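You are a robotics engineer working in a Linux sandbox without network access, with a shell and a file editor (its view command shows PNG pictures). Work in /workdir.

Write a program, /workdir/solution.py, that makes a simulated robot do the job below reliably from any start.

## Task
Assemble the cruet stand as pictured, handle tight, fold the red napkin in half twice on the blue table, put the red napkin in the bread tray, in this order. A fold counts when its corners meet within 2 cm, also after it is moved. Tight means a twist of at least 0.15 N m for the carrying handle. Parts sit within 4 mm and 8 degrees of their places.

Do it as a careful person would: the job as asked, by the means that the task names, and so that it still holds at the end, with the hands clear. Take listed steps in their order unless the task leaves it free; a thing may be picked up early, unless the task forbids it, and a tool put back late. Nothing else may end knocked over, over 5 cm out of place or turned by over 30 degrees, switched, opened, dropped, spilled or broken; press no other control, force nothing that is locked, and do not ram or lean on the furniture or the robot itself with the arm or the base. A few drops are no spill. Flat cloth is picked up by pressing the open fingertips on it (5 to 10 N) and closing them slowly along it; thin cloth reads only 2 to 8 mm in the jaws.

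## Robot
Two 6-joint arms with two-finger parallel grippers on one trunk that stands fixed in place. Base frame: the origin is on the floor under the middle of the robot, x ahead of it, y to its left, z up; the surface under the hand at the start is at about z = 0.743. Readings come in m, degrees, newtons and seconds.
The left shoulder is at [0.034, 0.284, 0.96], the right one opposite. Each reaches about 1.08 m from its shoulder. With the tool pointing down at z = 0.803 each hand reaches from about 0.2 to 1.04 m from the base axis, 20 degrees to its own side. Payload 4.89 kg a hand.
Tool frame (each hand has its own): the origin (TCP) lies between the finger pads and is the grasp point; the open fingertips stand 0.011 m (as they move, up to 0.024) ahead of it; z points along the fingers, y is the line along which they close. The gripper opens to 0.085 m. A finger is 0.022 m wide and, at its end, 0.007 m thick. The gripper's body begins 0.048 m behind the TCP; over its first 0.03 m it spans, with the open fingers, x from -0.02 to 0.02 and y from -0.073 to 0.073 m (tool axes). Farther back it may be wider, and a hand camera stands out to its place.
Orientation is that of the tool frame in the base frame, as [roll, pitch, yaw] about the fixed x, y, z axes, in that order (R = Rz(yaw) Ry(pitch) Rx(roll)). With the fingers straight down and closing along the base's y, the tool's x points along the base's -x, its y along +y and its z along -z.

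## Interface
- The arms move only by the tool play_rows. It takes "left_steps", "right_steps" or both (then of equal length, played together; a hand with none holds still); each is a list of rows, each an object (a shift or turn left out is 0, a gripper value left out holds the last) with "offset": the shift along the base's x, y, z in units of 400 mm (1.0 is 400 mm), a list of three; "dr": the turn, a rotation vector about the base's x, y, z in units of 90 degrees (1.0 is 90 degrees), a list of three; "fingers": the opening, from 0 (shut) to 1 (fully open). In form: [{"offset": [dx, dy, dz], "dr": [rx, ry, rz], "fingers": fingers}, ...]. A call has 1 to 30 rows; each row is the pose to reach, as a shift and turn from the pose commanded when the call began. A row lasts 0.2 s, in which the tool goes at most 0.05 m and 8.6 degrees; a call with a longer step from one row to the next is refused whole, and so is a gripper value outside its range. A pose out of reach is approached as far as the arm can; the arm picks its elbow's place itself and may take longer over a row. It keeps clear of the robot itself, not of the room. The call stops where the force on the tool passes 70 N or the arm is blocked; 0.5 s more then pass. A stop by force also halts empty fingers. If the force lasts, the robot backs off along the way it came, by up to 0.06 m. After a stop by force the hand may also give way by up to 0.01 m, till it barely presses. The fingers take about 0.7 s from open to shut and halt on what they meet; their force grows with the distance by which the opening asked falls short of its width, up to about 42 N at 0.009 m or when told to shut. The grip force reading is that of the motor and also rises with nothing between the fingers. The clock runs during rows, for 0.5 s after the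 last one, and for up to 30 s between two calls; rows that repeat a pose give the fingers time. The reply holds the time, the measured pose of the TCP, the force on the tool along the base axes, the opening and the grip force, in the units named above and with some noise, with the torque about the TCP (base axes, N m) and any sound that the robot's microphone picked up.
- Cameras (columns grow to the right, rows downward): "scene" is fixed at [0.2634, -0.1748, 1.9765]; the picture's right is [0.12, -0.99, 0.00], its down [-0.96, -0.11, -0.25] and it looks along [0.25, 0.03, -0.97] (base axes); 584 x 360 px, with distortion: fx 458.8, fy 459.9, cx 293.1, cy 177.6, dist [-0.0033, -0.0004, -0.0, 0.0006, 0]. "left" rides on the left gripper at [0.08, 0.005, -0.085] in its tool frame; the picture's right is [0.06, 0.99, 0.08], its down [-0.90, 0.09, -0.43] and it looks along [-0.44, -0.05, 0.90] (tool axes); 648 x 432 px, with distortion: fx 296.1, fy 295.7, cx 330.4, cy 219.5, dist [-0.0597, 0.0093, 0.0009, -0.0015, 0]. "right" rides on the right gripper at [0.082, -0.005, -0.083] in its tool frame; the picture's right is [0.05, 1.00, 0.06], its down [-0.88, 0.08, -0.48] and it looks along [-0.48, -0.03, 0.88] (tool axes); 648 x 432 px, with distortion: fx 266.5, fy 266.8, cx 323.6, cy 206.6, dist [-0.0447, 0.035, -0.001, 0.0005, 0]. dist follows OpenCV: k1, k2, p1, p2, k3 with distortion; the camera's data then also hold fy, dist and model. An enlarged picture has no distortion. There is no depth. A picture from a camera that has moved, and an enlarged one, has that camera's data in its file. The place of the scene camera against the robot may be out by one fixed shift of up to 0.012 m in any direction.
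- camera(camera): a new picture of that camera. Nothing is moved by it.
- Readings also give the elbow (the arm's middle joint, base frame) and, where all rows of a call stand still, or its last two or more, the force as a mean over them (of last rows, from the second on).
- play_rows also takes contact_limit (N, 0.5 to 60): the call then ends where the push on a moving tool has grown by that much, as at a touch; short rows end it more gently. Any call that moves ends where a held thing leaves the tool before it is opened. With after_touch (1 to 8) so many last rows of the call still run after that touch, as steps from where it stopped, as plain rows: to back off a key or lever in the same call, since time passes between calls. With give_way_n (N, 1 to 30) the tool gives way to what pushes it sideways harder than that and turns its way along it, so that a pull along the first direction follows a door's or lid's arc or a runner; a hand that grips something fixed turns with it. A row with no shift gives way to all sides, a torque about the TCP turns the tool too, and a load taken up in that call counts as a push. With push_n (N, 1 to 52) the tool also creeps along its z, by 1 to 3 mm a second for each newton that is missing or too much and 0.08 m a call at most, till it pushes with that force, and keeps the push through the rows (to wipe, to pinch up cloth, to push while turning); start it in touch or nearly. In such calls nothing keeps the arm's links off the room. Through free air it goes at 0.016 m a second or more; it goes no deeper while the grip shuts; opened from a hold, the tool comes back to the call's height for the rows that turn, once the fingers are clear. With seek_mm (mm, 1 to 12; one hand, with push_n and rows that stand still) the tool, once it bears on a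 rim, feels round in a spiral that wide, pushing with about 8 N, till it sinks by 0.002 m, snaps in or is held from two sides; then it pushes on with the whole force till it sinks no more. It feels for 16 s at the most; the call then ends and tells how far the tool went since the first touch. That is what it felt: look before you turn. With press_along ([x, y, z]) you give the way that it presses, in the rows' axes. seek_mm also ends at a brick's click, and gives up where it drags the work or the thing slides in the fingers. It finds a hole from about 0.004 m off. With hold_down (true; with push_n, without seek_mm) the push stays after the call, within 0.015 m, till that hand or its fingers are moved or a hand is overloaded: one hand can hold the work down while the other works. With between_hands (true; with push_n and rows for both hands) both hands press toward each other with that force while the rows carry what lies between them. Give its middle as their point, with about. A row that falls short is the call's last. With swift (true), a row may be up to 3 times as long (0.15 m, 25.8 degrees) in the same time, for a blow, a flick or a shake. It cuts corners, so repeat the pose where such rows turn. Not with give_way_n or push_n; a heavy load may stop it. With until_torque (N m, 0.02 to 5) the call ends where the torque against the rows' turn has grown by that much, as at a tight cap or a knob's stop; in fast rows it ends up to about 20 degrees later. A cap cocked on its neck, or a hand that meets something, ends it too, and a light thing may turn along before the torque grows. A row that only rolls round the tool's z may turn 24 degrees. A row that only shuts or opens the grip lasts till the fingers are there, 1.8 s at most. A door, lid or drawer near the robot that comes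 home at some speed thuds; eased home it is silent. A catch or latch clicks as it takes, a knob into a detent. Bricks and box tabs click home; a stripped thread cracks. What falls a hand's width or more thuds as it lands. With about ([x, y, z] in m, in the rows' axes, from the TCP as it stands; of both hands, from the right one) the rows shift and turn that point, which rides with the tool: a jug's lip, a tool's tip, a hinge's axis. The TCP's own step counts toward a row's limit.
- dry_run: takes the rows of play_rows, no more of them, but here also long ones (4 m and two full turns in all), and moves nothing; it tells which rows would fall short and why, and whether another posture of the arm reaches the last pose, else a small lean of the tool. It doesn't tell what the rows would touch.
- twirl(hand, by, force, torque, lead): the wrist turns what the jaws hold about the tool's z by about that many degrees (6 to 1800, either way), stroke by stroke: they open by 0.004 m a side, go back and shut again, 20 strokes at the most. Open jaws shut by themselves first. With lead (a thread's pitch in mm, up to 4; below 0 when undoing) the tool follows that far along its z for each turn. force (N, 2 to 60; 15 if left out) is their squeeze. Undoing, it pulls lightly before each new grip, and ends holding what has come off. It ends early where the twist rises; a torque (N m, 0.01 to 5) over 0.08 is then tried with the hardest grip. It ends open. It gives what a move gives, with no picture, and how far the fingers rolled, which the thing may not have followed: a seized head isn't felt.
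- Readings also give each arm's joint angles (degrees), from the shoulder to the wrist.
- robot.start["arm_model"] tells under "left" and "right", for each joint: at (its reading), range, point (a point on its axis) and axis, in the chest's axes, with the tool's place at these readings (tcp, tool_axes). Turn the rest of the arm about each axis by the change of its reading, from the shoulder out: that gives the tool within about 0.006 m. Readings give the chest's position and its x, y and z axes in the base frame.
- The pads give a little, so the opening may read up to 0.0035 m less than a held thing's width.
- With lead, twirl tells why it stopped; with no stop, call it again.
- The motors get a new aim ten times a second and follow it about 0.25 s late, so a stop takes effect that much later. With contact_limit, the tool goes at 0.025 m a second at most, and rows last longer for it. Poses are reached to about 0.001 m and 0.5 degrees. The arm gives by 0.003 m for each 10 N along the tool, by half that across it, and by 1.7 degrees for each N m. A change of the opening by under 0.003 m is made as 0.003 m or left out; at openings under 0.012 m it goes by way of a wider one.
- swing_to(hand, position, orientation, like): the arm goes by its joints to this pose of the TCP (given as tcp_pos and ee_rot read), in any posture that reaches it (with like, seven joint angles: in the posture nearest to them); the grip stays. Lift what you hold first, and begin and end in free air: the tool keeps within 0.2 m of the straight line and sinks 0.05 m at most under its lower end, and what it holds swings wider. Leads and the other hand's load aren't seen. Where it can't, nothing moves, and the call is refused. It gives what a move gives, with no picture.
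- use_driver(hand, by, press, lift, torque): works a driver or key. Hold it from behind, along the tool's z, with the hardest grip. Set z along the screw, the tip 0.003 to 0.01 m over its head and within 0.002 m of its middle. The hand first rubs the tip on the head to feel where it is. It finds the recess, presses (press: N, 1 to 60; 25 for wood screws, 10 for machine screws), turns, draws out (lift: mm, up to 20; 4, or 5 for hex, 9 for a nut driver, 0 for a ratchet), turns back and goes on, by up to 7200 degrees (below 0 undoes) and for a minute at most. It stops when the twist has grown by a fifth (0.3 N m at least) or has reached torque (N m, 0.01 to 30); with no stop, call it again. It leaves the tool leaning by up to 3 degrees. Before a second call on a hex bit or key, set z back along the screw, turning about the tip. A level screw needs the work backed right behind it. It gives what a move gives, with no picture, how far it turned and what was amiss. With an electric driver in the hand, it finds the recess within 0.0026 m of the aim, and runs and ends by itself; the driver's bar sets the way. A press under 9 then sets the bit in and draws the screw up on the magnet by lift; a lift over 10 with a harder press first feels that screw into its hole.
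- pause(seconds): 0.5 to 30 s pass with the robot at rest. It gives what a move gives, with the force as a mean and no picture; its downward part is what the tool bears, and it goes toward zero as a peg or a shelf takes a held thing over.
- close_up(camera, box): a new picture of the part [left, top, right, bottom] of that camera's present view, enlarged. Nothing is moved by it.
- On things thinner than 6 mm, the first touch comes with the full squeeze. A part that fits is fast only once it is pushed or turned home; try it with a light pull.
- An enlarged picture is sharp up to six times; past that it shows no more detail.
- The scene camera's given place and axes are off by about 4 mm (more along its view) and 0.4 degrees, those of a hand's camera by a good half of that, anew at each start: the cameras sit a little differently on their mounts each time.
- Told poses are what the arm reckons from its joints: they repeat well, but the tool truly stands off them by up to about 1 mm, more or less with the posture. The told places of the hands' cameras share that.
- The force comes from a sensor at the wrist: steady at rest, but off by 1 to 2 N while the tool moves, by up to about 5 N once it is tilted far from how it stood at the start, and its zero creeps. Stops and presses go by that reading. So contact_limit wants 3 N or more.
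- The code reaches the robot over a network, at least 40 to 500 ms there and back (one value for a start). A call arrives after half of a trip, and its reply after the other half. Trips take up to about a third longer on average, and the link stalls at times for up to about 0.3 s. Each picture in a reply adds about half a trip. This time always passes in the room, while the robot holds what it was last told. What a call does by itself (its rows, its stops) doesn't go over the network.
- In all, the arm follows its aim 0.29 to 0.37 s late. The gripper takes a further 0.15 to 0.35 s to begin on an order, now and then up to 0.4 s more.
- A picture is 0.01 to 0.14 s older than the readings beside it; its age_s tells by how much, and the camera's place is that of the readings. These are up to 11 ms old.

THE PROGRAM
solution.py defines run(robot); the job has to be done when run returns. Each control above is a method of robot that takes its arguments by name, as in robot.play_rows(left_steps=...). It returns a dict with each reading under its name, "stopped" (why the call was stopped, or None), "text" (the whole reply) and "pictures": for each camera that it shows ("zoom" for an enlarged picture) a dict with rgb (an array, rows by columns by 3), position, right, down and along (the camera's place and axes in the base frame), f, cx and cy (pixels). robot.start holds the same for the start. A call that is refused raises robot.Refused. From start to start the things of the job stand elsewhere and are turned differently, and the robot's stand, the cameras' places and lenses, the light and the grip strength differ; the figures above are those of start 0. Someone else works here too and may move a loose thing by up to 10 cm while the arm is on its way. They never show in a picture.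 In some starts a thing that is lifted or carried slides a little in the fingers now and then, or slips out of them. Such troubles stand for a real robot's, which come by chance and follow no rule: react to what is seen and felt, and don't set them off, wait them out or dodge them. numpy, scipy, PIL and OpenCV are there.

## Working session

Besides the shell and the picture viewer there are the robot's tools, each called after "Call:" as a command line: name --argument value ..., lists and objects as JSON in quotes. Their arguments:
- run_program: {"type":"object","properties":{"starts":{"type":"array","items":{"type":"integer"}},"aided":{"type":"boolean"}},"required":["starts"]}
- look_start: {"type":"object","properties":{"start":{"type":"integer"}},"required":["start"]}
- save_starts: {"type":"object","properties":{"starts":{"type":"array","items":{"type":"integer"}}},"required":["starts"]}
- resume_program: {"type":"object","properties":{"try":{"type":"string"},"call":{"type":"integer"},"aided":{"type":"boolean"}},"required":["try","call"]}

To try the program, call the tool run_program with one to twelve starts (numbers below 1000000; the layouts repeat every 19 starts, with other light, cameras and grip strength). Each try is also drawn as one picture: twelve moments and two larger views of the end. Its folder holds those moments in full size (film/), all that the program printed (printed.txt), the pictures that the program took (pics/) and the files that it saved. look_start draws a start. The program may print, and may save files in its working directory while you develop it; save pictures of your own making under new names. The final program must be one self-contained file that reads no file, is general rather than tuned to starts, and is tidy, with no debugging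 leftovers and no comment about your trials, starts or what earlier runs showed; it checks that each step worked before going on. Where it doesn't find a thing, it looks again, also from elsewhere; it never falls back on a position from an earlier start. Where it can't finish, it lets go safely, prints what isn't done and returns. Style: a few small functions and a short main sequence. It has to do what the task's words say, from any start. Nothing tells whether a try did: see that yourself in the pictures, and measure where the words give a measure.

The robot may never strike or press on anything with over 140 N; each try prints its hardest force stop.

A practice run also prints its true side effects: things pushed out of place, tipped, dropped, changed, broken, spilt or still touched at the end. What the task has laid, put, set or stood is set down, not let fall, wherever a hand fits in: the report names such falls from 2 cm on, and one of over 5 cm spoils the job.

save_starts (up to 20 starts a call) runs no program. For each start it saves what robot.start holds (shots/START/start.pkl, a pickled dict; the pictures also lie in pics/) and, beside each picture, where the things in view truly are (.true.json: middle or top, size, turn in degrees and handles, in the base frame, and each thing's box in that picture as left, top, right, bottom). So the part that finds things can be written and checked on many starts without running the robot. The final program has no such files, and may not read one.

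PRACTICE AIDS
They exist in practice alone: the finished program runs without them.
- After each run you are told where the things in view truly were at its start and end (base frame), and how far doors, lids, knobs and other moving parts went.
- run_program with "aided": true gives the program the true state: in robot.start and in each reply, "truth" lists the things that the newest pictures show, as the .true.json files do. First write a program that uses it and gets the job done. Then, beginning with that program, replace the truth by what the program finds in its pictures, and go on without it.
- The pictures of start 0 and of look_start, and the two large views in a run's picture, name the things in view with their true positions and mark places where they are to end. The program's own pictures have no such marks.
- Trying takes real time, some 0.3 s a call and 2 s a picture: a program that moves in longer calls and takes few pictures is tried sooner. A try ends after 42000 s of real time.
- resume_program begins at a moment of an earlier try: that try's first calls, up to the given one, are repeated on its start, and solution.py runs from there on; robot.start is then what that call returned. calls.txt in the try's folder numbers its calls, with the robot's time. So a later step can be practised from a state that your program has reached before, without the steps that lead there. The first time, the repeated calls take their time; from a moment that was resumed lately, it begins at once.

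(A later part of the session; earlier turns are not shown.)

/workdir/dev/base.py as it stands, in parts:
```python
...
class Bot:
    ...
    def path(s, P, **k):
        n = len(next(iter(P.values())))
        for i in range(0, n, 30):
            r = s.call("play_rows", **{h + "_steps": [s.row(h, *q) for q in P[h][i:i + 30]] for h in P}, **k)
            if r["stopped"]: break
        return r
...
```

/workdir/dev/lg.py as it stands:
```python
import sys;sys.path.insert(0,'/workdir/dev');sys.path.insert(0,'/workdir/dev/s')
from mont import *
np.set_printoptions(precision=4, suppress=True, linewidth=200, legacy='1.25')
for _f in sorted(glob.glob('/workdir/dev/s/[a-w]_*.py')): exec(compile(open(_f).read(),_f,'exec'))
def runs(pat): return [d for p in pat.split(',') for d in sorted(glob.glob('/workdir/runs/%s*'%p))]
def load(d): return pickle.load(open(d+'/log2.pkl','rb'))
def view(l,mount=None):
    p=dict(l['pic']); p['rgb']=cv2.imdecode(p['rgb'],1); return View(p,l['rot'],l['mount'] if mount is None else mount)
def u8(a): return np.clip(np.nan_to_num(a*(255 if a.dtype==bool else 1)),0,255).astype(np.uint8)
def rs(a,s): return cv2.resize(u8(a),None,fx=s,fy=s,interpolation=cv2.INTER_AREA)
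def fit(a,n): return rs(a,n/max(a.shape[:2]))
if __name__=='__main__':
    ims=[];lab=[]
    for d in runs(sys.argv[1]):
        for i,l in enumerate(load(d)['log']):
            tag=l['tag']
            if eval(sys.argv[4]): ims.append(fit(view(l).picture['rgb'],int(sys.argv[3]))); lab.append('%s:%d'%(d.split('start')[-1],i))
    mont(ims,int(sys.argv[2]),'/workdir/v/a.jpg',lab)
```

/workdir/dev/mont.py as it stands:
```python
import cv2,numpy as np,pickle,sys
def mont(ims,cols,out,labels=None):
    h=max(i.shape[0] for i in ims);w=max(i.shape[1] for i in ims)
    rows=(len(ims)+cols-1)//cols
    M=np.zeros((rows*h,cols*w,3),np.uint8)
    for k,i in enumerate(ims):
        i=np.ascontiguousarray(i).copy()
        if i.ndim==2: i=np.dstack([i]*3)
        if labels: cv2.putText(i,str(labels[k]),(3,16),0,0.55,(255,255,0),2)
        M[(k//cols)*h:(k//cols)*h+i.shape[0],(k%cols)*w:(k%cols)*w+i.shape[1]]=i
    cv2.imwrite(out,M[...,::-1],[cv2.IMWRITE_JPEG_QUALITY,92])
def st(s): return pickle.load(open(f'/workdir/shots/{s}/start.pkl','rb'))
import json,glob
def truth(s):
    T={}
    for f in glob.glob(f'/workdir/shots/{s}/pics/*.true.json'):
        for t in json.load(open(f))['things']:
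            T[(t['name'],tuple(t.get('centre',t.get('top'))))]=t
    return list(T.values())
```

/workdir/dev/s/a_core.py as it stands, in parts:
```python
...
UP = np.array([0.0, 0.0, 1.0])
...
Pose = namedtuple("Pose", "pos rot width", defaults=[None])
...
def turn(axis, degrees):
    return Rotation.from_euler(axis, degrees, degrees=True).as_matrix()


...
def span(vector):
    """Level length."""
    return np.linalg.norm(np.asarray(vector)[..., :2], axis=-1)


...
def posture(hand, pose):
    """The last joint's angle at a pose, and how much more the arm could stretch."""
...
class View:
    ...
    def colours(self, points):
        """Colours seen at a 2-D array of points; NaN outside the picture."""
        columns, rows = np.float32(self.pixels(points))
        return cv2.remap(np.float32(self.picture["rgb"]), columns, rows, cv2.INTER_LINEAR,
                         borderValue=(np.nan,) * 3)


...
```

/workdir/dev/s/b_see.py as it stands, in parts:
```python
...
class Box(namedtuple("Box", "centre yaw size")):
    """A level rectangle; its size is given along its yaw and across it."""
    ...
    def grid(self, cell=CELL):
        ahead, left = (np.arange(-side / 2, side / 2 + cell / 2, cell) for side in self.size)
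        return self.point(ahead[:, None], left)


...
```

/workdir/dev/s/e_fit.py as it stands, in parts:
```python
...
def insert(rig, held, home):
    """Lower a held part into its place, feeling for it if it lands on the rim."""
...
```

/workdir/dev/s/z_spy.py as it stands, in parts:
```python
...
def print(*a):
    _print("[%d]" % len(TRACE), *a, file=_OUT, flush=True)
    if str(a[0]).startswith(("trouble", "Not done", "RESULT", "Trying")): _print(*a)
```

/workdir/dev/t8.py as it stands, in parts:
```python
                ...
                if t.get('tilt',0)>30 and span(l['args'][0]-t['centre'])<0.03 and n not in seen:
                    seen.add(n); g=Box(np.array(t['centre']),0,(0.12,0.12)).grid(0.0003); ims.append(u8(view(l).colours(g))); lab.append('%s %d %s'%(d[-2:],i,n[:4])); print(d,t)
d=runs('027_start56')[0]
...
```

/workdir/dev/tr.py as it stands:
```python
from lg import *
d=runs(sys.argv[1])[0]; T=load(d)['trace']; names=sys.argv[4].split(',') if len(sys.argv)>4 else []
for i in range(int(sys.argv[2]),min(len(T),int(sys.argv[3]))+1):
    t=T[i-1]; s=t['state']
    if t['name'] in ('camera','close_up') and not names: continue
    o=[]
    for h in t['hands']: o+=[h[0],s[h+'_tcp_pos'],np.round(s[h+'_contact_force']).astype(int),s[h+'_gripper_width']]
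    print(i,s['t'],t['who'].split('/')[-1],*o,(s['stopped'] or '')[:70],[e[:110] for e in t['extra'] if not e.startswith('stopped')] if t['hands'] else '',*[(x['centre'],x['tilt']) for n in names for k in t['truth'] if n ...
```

Call:
run_program --starts '[39,41,42,45]' --aided true

```text
start 39: the program crashed; ended at 217 s after 133 calls; force stops 0; side effects: none; picture: runs/028_start39/film.png
truly, at the start (base frame, m): cruet stand middle [0.857, 0.208, 0.753], turned -96.0 degrees; oil cruet middle [0.894, 0.345, 0.782], turned 122.0 degrees; vinegar cruet middle [0.723, 0.259, 0.782], turned 52.0 degrees; salt pot middle [0.661, 0.138, 0.761], turned 50.0 degrees; paprika pot middle [0.645, 0.358, 0.761], turned -146.0 degrees; cork stopper middle [0.733, 0.132, 0.746], turned 115.0 degrees; cork stopper middle [0.585, 0.222, 0.746], turned -66.0 degrees; carrying handle middle [0.817, 0.378, 0.798], turned -111.0 degrees; red napkin middle [0.766, -0.105, 0.735], its own corners [[0.603, 0.066, 0.735], [0.597, -0.256, 0.735], [0.92, -0.269, 0.735], [0.926, 0.054, 0.735]], 100% lying open; blue table top [0.85, -0.074, 0.735], turned -92.0 degrees; bread tray inside top [0.709, -0.395, 0.74], turned -107.0 degrees; bread tray middle [0.709, -0.395, 0.747], turned -107.0 degrees
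truly, at the end (base frame, m): cruet stand middle [0.857, 0.208, 0.753], turned -96.0 degrees; oil cruet middle [0.917, 0.347, 0.782], turned 124.0 degrees; vinegar cruet middle [0.723, 0.259, 0.782], turned 52.0 degrees; salt pot middle [0.661, 0.152, 0.761], turned 63.0 degrees; paprika pot middle [0.645, 0.358, 0.761], turned -146.0 degrees; cork stopper middle [0.733, 0.132, 0.746], turned 115.0 degrees; cork stopper middle [0.633, 0.224, 0.746], turned -97.0 degrees; carrying handle middle [0.76, 0.338, 0.748], turned -53.0 degrees; red napkin middle [0.766, -0.105, 0.735], its own corners [[0.603, 0.066, 0.735], [0.597, -0.256, 0.735], [0.92, -0.269, 0.735], [0.926, 0.054, 0.735]], 100% lying open; blue table top [0.85, -0.074, 0.735], turned -92.0 degrees; bread tray inside top [0.709, -0.395, 0.74], turned -107.0 degrees; cruet leaflet middle [1.062, 0.198, 0.872], turned -92.0 degrees; tumbler middle [0.885, 0.543, 0.781], turned -119.0 degrees; red tape gun middle [0.727, 0.619, 0.764], turned 23.0 degrees; bread tray middle [0.709, -0.395, 0.747], turned -107.0 degrees; address book middle [1.041, 0.617, 0.741], turned -105.0 degrees
Traceback (most recent call last):
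  File "solution.py", line 947, in run
    try: _run(robot)
         ~~~~^^^^^^^
  File "solution.py", line 915, in run
    kit.survey(0)
    ~~~~~~~~~~^^^
  File "solution.py", line 566, in survey
    self.list_parts(things & (ahead > 0) & (ahead < self.leaflet + 0.03))
    ~~~~~~~~~~~~~~~^^^^^^^^^^^^^^^^^^^^^^^^^^^^^^^^^^^^^^^^^^^^^^^^^^^^^^
  File "solution.py", line 581, in list_parts
    part = self.examine(spot)
  File "solution.py", line 640, in examine
    view = look_down(self.rig, HAND, spot + 0.05 * UP, 0.27, 0.05)
  File "solution.py", line 411, in look_down
    rig.go(hand, pose)
    ~~~~~~^^^^^^^^^^^^
  File "solution.py", line 205, in go
    return self.move({hand: poses}, **options)
           ~~~~~~~~~^^^^^^^^^^^^^^^^^^^^^^^^^^
  File "solution.py", line 191, in move
    return all(self.play(rows[i:i + 30], options) for i in range(1, len(rows), 30))
  File "solution.py", line 191, in <genexpr>
    return all(self.play(rows[i:i + 30], options) for i in range(1, len(rows), 30))
               ~~~~~~~~~^^^^^^^^^^^^^^^^^^^^^^^^^
  File "solution.py", line 202, in play
    return tolerance < 0.008 and self.play(rows[-1:], options, 0.008)
                                 ~~~~~~~~~^^^^^^^^^^^^^^^^^^^^^^^^^^^
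  File "solution.py", line 196, in play
    if self.call("play_rows", **steps, **options)["stopped"]:
       ~~~~~~~~~^^^^^^^^^^^^^^^^^^^^^^^^^^^^^^^^^
  File "solution.py", line 935, in _c
    r = _call(self, name, **k); _note(r)
  File "solution.py", line 142, in call
    reply = getattr(self.robot, name)(**arguments)
Refused: row 1 steps farther than a row can; nothing moved

start 41: the program ran to its end; ended at 877 s after 524 calls; force stops 0; side effects: none; picture: runs/028_start41/film.png
truly, at the start (base frame, m): cruet stand middle [0.766, 0.242, 0.765], turned -93.0 degrees; oil cruet middle [0.637, 0.208, 0.795], turned -175.0 degrees; vinegar cruet middle [0.552, 0.315, 0.795], turned -93.0 degrees; salt pot middle [0.508, 0.183, 0.773], turned -155.0 degrees; paprika pot middle [0.619, 0.441, 0.773], turned -171.0 degrees; cork stopper middle [0.474, 0.315, 0.758], turned 163.0 degrees; cork stopper middle [0.543, 0.399, 0.758], turned 164.0 degrees; carrying handle middle [0.72, 0.397, 0.811], turned -141.0 degrees; red napkin middle [0.681, -0.067, 0.747], its own corners [[0.509, 0.095, 0.747], [0.521, -0.228, 0.747], [0.844, -0.222, 0.747], [0.832, 0.101, 0.747]], 100% lying open; blue table top [0.76, -0.032, 0.746], turned -89.0 degrees; bread tray inside top [0.745, -0.386, 0.751], turned -66.0 degrees; craft bottle middle [0.514, 0.587, 0.802], turned 176.0 degrees; red tape gun middle [0.602, 0.654, 0.775], turned -26.0 degrees; tumbler middle [0.768, 0.667, 0.792], turned -23.0 degrees; bread tray middle [0.745, -0.386, 0.758], turned -66.0 degrees
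truly, at the end (base frame, m): cruet stand middle [0.766, 0.242, 0.765], turned -98.0 degrees; oil cruet middle [0.804, 0.281, 0.807], turned 172.0 degrees; vinegar cruet middle [0.793, 0.193, 0.807], turned -93.0 degrees; salt pot middle [0.735, 0.291, 0.785], turned -144.0 degrees; paprika pot middle [0.539, 0.413, 0.773], turned -170.0 degrees; cork stopper middle [0.474, 0.315, 0.758], turned 163.0 degrees; cork stopper middle [0.609, 0.475, 0.758], turned 140.0 degrees; carrying handle middle [0.766, 0.242, 0.837], turned 145.0 degrees; red napkin middle [0.681, -0.067, 0.747], its own corners [[0.509, 0.095, 0.747], [0.521, -0.228, 0.747], [0.844, -0.222, 0.747], [0.832, 0.101, 0.747]], 100% lying open; blue table top [0.76, -0.032, 0.746], turned -89.0 degrees; bread tray inside top [0.745, -0.386, 0.751], turned -66.0 degrees; cruet leaflet middle [0.957, 0.239, 0.883], turned -89.0 degrees; bread tray middle [0.745, -0.386, 0.758], turned -66.0 degrees; craft bottle middle [0.514, 0.587, 0.802], turned 176.0 degrees
truly, parts that move: brown carton right wall turns from 90 (shut) to 0 (open) degrees: 2 at the start, 2 to 2 on the way, 2 at the end; brown carton right bottom flap turns from 90 (shut) to 0 (open) degrees: -0 at the start, -0 to -0 on the way, -0 at the end
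Trying again: the handle is no longer where it was
Trying again: the handle is no longer where it was
Trying again: the paprika pot is not in the fingers
Trying again: the paprika pot is not in the fingers
Trying again: the paprika pot is not in the fingers
Trying again: the paprika pot is not in the fingers
Trying again: the paprika pot is not in the fingers
Not done: the paprika pot is not in the fingers

start 42: the program ran to its end; ended at 486 s after 349 calls; force stops 0; side effects: none; picture: runs/028_start42/film.png
truly, at the start (base frame, m): cruet stand middle [0.763, 0.178, 0.757], turned -92.0 degrees; oil cruet middle [0.577, 0.238, 0.787], turned -179.0 degrees; vinegar cruet middle [0.549, 0.326, 0.787], turned 145.0 degrees; salt pot middle [0.645, 0.308, 0.765], turned -119.0 degrees; paprika pot middle [0.551, 0.104, 0.765], turned -127.0 degrees; cork stopper middle [0.656, 0.172, 0.749], turned -52.0 degrees; cork stopper middle [0.622, 0.103, 0.749], turned 15.0 degrees; carrying handle middle [0.834, 0.334, 0.804], turned -87.0 degrees; red napkin middle [0.659, -0.136, 0.737], its own corners [[0.499, 0.037, 0.737], [0.488, -0.285, 0.737], [0.811, -0.302, 0.737], [0.821, 0.021, 0.737]], 100% lying open; blue table top [0.747, -0.099, 0.737], turned -93.0 degrees; bread tray inside top [0.629, -0.435, 0.742], turned -106.0 degrees; bread tray middle [0.629, -0.435, 0.749], turned -106.0 degrees
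truly, at the end (base frame, m): cruet stand middle [0.763, 0.178, 0.757], turned -92.0 degrees; oil cruet middle [0.577, 0.238, 0.787], turned -179.0 degrees; vinegar cruet middle [0.575, 0.374, 0.762], turned 158.0 degrees; salt pot middle [0.645, 0.308, 0.765], turned -119.0 degrees; paprika pot middle [0.549, 0.104, 0.765], turned -129.0 degrees; cork stopper middle [0.656, 0.172, 0.749], turned -52.0 degrees; cork stopper middle [0.63, 0.035, 0.747], turned 60.0 degrees; carrying handle middle [0.828, 0.265, 0.769], turned -24.0 degrees; red napkin middle [0.659, -0.136, 0.737], its own corners [[0.499, 0.037, 0.737], [0.488, -0.285, 0.738], [0.811, -0.302, 0.737], [0.821, 0.021, 0.737]], 100% lying open; blue table top [0.747, -0.099, 0.737], turned -93.0 degrees; bread tray inside top [0.629, -0.435, 0.742], turned -106.0 degrees; cruet leaflet middle [0.963, 0.17, 0.872], turned -93.0 degrees; bread tray middle [0.629, -0.435, 0.749], turned -106.0 degrees; red tape gun middle [0.704, 0.515, 0.766], turned 21.0 degrees
truly, parts that move: brown carton back top flap turns from 90 (shut) to 0 (open) degrees: 0 at the start, 0 to 0 on the way, 0 at the end; brown carton right top flap turns from 90 (shut) to 0 (open) degrees: -0 at the start, -0 to -0 on the way, -0 at the end
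Trying again: the handle is not found
Trying again: the handle is not found
Trying again: the handle is not found
Trying again: the handle is not found
Trying again: the handle is not found
Not done: the handle is not found

start 45: the program ran to its end; ended at 679 s after 372 calls; force stops 0; side effects: none; picture: runs/028_start45/film.png
truly, at the start (base frame, m): cruet stand middle [0.879, 0.213, 0.77], turned -95.0 degrees; oil cruet middle [0.639, 0.426, 0.802], turned 56.0 degrees; vinegar cruet middle [0.648, 0.195, 0.802], turned -62.0 degrees; salt pot middle [0.686, 0.3, 0.779], turned 144.0 degrees; paprika pot middle [0.71, 0.382, 0.779], turned 122.0 degrees; cork stopper middle [0.809, 0.386, 0.762], turned -115.0 degrees; cork stopper middle [0.77, 0.244, 0.762], turned 107.0 degrees; carrying handle middle [0.859, 0.344, 0.819], turned -97.0 degrees; red napkin middle [0.798, -0.083, 0.75], its own corners [[0.628, 0.081, 0.75], [0.635, -0.242, 0.75], [0.959, -0.241, 0.75], [0.951, 0.082, 0.75]], 100% lying open; blue table top [0.879, -0.045, 0.75], turned -91.0 degrees; bread tray inside top [0.845, -0.403, 0.755], turned -75.0 degrees; bread tray middle [0.845, -0.403, 0.762], turned -75.0 degrees
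truly, at the end (base frame, m): cruet stand middle [0.879, 0.213, 0.77], turned -95.0 degrees; oil cruet middle [0.639, 0.426, 0.802], turned 56.0 degrees; vinegar cruet middle [0.632, 0.204, 0.802], turned -64.0 degrees; salt pot middle [0.628, 0.29, 0.779], turned 161.0 degrees; paprika pot middle [0.679, 0.378, 0.768], turned 97.0 degrees; cork stopper middle [0.797, 0.37, 0.761], turned -59.0 degrees; cork stopper middle [0.77, 0.244, 0.762], turned 107.0 degrees; carrying handle middle [0.774, 0.335, 0.764], turned -77.0 degrees; red napkin middle [0.798, -0.083, 0.75], its own corners [[0.628, 0.081, 0.75], [0.635, -0.242, 0.75], [0.959, -0.241, 0.75], [0.951, 0.082, 0.75]], 100% lying open; blue table top [0.879, -0.045, 0.75], turned -91.0 degrees; bread tray inside top [0.845, -0.403, 0.755], turned -75.0 degrees; cruet leaflet middle [1.093, 0.182, 0.885], turned -91.0 degrees; preserve jar middle [0.92, 0.614, 0.807], turned 176.0 degrees
truly, parts that move: brown carton right top flap turns from 90 (shut) to 0 (open) degrees: -0 at the start, -0 to -0 on the way, -0 at the end
Trying again: the handle is not found
Trying again: the handle is not found
Trying again: the handle is not found
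Trying again: the handle is not found
Trying again: the handle is not found
Not done: the handle is not found
```

```bash
cd /workdir && python dev/tr.py 028_start39 128 134; tail -3 runs/028_start39/out.txt | cut -c1-150; grep -v "stroke\|examine\|\[('" runs/028_start41/out.txt | cut -c1-150 | sed -n 5,36p; cat > dev/t10.py <<'E'
from lg import *
ims=[];lab=[]
for d in runs(sys.argv[1]):
    seen=set(); out=open(d+'/out.txt').read().split('\n')
    for i,l in enumerate(load(d)['log']):
        if not l['tag'].endswith('examine'): continue
        for n,ts in l['truth'].items():
            for t in ts:
                key=(n,tuple(np.round(t.get('centre',[0]),2)),tuple(np.round(l['args'][0]/0.04)))
                if t.get('tilt',0)>30 and span(l['args'][0]-t['centre'])<t['size'][2]/2 and key not in seen:
                    seen.add(key); g=Box(l['args'][0]+0.012*UP,0,(0.24,0.24)).grid(0.0008); ims.append(u8(view(l).colours(g))); lab.append('%s %d %s'%(d[-2:],i,n[:4])); print(lab[-1],t['tilt'],[o[o.rindex(']',0,-1)+1:] for o in out if o.startswith('[%d] examine'%l['call'])])
mont(ims[:20],5,'v/a.jpg',lab)
E
python dev/t10.py 028
```

```text
129 212.6 play l [0.854, 0.3689, 0.9532] [ 1 -1  0] 0.0707  []
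132 217.3 play l [0.8731, 0.2963, 0.9528] [ 1 -1  0] 0.0707  ['left hand out of reach, approached as far as the arm can: row 3 (row 3: joint 3 at its end (1 is at the should']
[126] examine [0.6338 0.2232 0.735 ] cork [0, 27, 14, 100]
[128] examine [0.7352 0.1322 0.735 ] cork [0, 18, 8, 100]
[131] examine [0.8023 0.3723 0.735 ] salt pot [0, 29, 25, 31, 0, 0, 0, 0]
[132] Trying again: the handle is no longer where it was
[163] seated handle handle 0.3125 [0.0029 0.0062 0.    ]
[166] stand_up handle -84.00000000000001 [-0.011, -0.066, -0.001, -0.104, -0.013, -0.034, 0.015, -0.148, -0.015, 0.003]
[179] Trying again: the handle is no longer where it was
[210] seated handle handle 0.375 [-0.0018  0.0017  0.    ]
[213] stand_up handle -74.00000000000001 [0.01, -0.005, 0.015, -0.018, -0.013, 0.013, 0.014, -0.036, -0.036, 0.015]
[226] ('handle', 0, 0, 0, array([0.015]), 0.015)
[230] carry 0.05873897172414322
[234] short [-0.0005  0.0006  0.    ] [0.5, -1.7, 2.7]
[235] pushed [-0.0005  0.0006 -0.0002] [0.1, -1.2, 5.7] 
[271] seated handle handle 1.0 [-0.     -0.0001  0.    ]
[273] ('oil cruet', 0, 20, 20, array([0.015]), 0.015)
[277] carry 0.17650561223230865
[281] short [ 0.0002 -0.0001  0.0001] [0.5, 0.3, 1.2]
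[282] pushed [ 0.     -0.0002  0.0001] [0.7, 0.6, 3.3] 
[289] seated oil cruet oil cruet 1.0 [-0.0004 -0.0006  0.    ]
[291] ('vinegar cruet', 0, -40, -40, array([0.015]), 0.015)
[295] carry 0.17650561223230865
[299] short [ 0.0004 -0.0003 -0.0002] [1.1, 0.2, 0.1]
[300] pushed [ 0.0004 -0.0003 -0.0003] [1.1, 0.0, 4.0] 
[307] seated vinegar cruet vinegar cruet 1.0 [ 0.0001 -0.0005  0.    ]
[309] ('salt pot', 12, -10, -10, array([0.015]), 0.015)
[313] carry 0.046505612232308424
[317] short [-0.0003  0.0003 -0.    ] [1.2, 0.2, 3.4]
[318] pushed [-0.0006  0.0003 -0.    ] [0.3, 0.1, 6.0] 
[325] seated salt pot salt pot 1.0 [-0.0003  0.0005  0.    ]
[327] ('paprika pot', 12, 90, 50, array([0.015]), 0.015)
[333] Trying again: the paprika pot is not in the fingers
[364] seated paprika pot paprika pot 1.0 [0.0005 0.0003 0.    ]
[364] ('paprika pot', 12, 0, 0, array([0.0099]), 0.015)
[370] Trying again: the paprika pot is not in the fingers
[402] seated paprika pot paprika pot 1.0 [0.0003 0.0003 0.    ]
39 46 carr 89 [' handle [0, 37, 20, 43, 0, 0, 0, 0]']
39 50 carr 89 [' salt pot [0, 29, 25, 31, 0, 0, 0, 0]']
41 44 carr 75 [' oil cruet [0, 33, 20, 45, 26, 57, 40, 0]']
41 47 carr 75 [' handle [0, 43, 50, 35, 31, 67, 46, 0]']
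41 50 carr 75 [' salt pot [0, 62, 35, 41, 0, 64, 57, 46]']
41 68 carr 75 [' handle [0, 25, 18, 0, 31, 70, 18, 45]']
41 70 carr 89 [' oil cruet [0, 43, 43, 43, 29, 0, 0, 0]']
42 41 vine 90 [' vinegar cruet [0, 43, 39, 31, 82, 25, 46, 0]']
42 46 cork 64 [' cork [0, 35, 18, 52, 23, 0, 48, 90]']
42 53 carr 90 [' vinegar cruet [0, 54, 0, 43, 46, 56, 0, 0]']
42 106 carr 90 [' salt pot [0, 60, 64, 52, 42, 0, 48, 42]']
45 43 papr 90 [' paprika pot [0, 56, 45, 43, 25, 34, 84, 0]']
45 46 carr 89 [' oil cruet [0, 33, 41, 39, 18, 0, 0, 51]']
45 50 cork 92 [' cork [0, 35, 39, 54, 23, 28, 26, 78]']
45 50 carr 89 [' cork [0, 35, 39, 54, 23, 28, 26, 78]']
45 52 carr 89 [' oil cruet [0, 27, 25, 45, 35, 0, 28, 60]']
45 54 carr 89 [' oil cruet [0, 37, 39, 31, 32, 0, 0, 48]']
45 60 carr 89 [' oil cruet [0, 37, 35, 39, 34, 32, 25, 0]']
45 71 papr 90 [' paprika pot [0, 62, 50, 37, 20, 29, 87, 56]']
```

View /workdir/v/a.jpg

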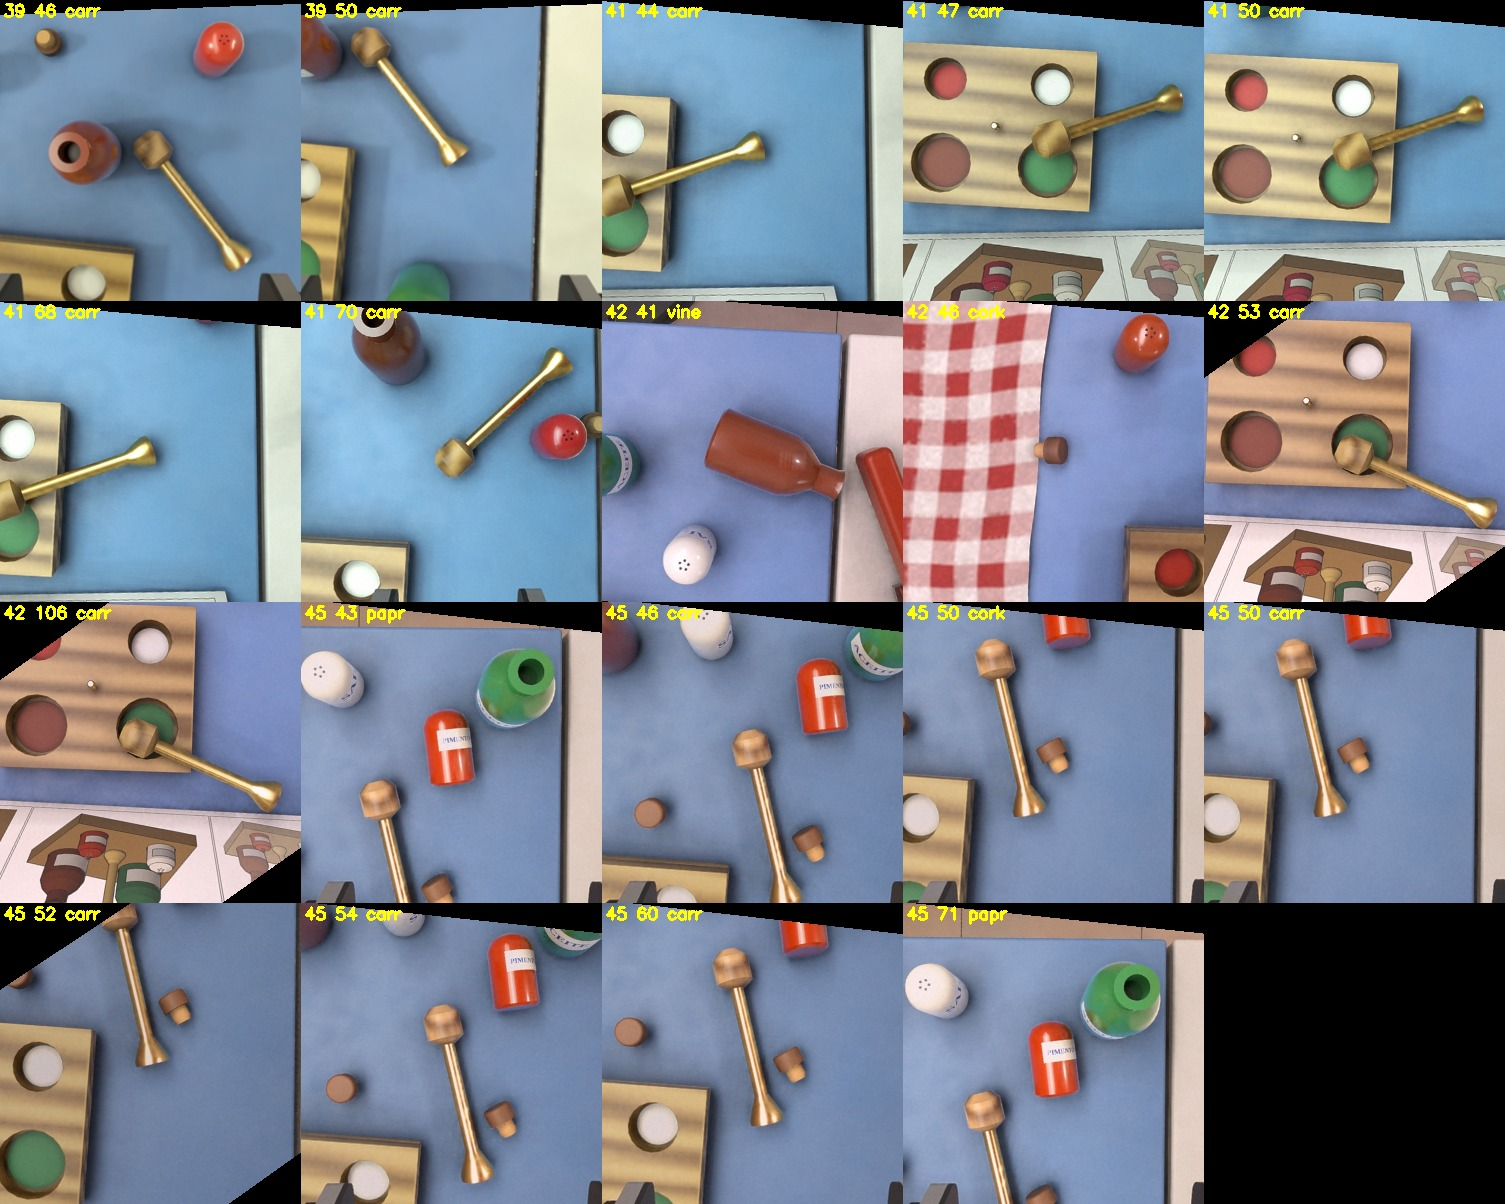

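```bash
cd /workdir && python - <<'E'
import sys; sys.path.insert(0,'/workdir/dev')
from lg import *
T=load(runs('028_start39')[0])['trace']
for t in T[128:132:3]:
    s=t['state']; p=Pose(np.array(s['left_tcp_pos']),turn('xyz',s['left_ee_rot'])); print(t['extra'],s['left_joint angles'],posture('left',p),s['left_ee_rot'])
n=0
for d in runs('027,028'):
    for i,t in enumerate(load(d)['trace']):
        if any('reach' in e for e in t['extra']): n+=1; s=t['state']; print(d[-10:],i+1,t['who'][-30:],s['left_tcp_pos'],s['left_joint angles']) if n<12 else 0
l=load(runs('028_start45')[0])['log'][60]; v=view(l); t=l['truth']['carrying handle'][0]; s=l['truth']['cruet stand'][0]['size'][0]/0.16
b=Box(np.array(t['centre']),193,(0.16*s,0.04*s)); im=u8(v.colours(b.grid(0.000125*s))).transpose(1,0,2).copy()
for k in range(0,1280,80): cv2.line(im,(k,0),(k,20),(255,255,0))
cv2.imwrite('v/a.jpg',im[...,::-1])
E
```

```text
[] [-5.6, 58.0, 0.0, 27.9, 70.8, 91.3, -5.7] (5.721321445040672, 0.02146128760657795) [-179.8, -15.1, 179.6]
['left hand out of reach, approached as far as the arm can: row 3 (row 3: joint 3 at its end (1 is at the shoulder); short by 0.039 m and 0.0 degrees)'] [-0.7, 71.4, 0.0, 1.2, 57.8, 90.1, -1.0] (0.9114663312196853, -0.0027450843650200785) [-179.8, -14.9, 179.7]
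28_start39 132 t_parts/examine/look_down/play [0.8731, 0.2963, 0.9528] [-0.7, 71.4, 0.0, 1.2, 57.8, 90.1, -1.0]
```

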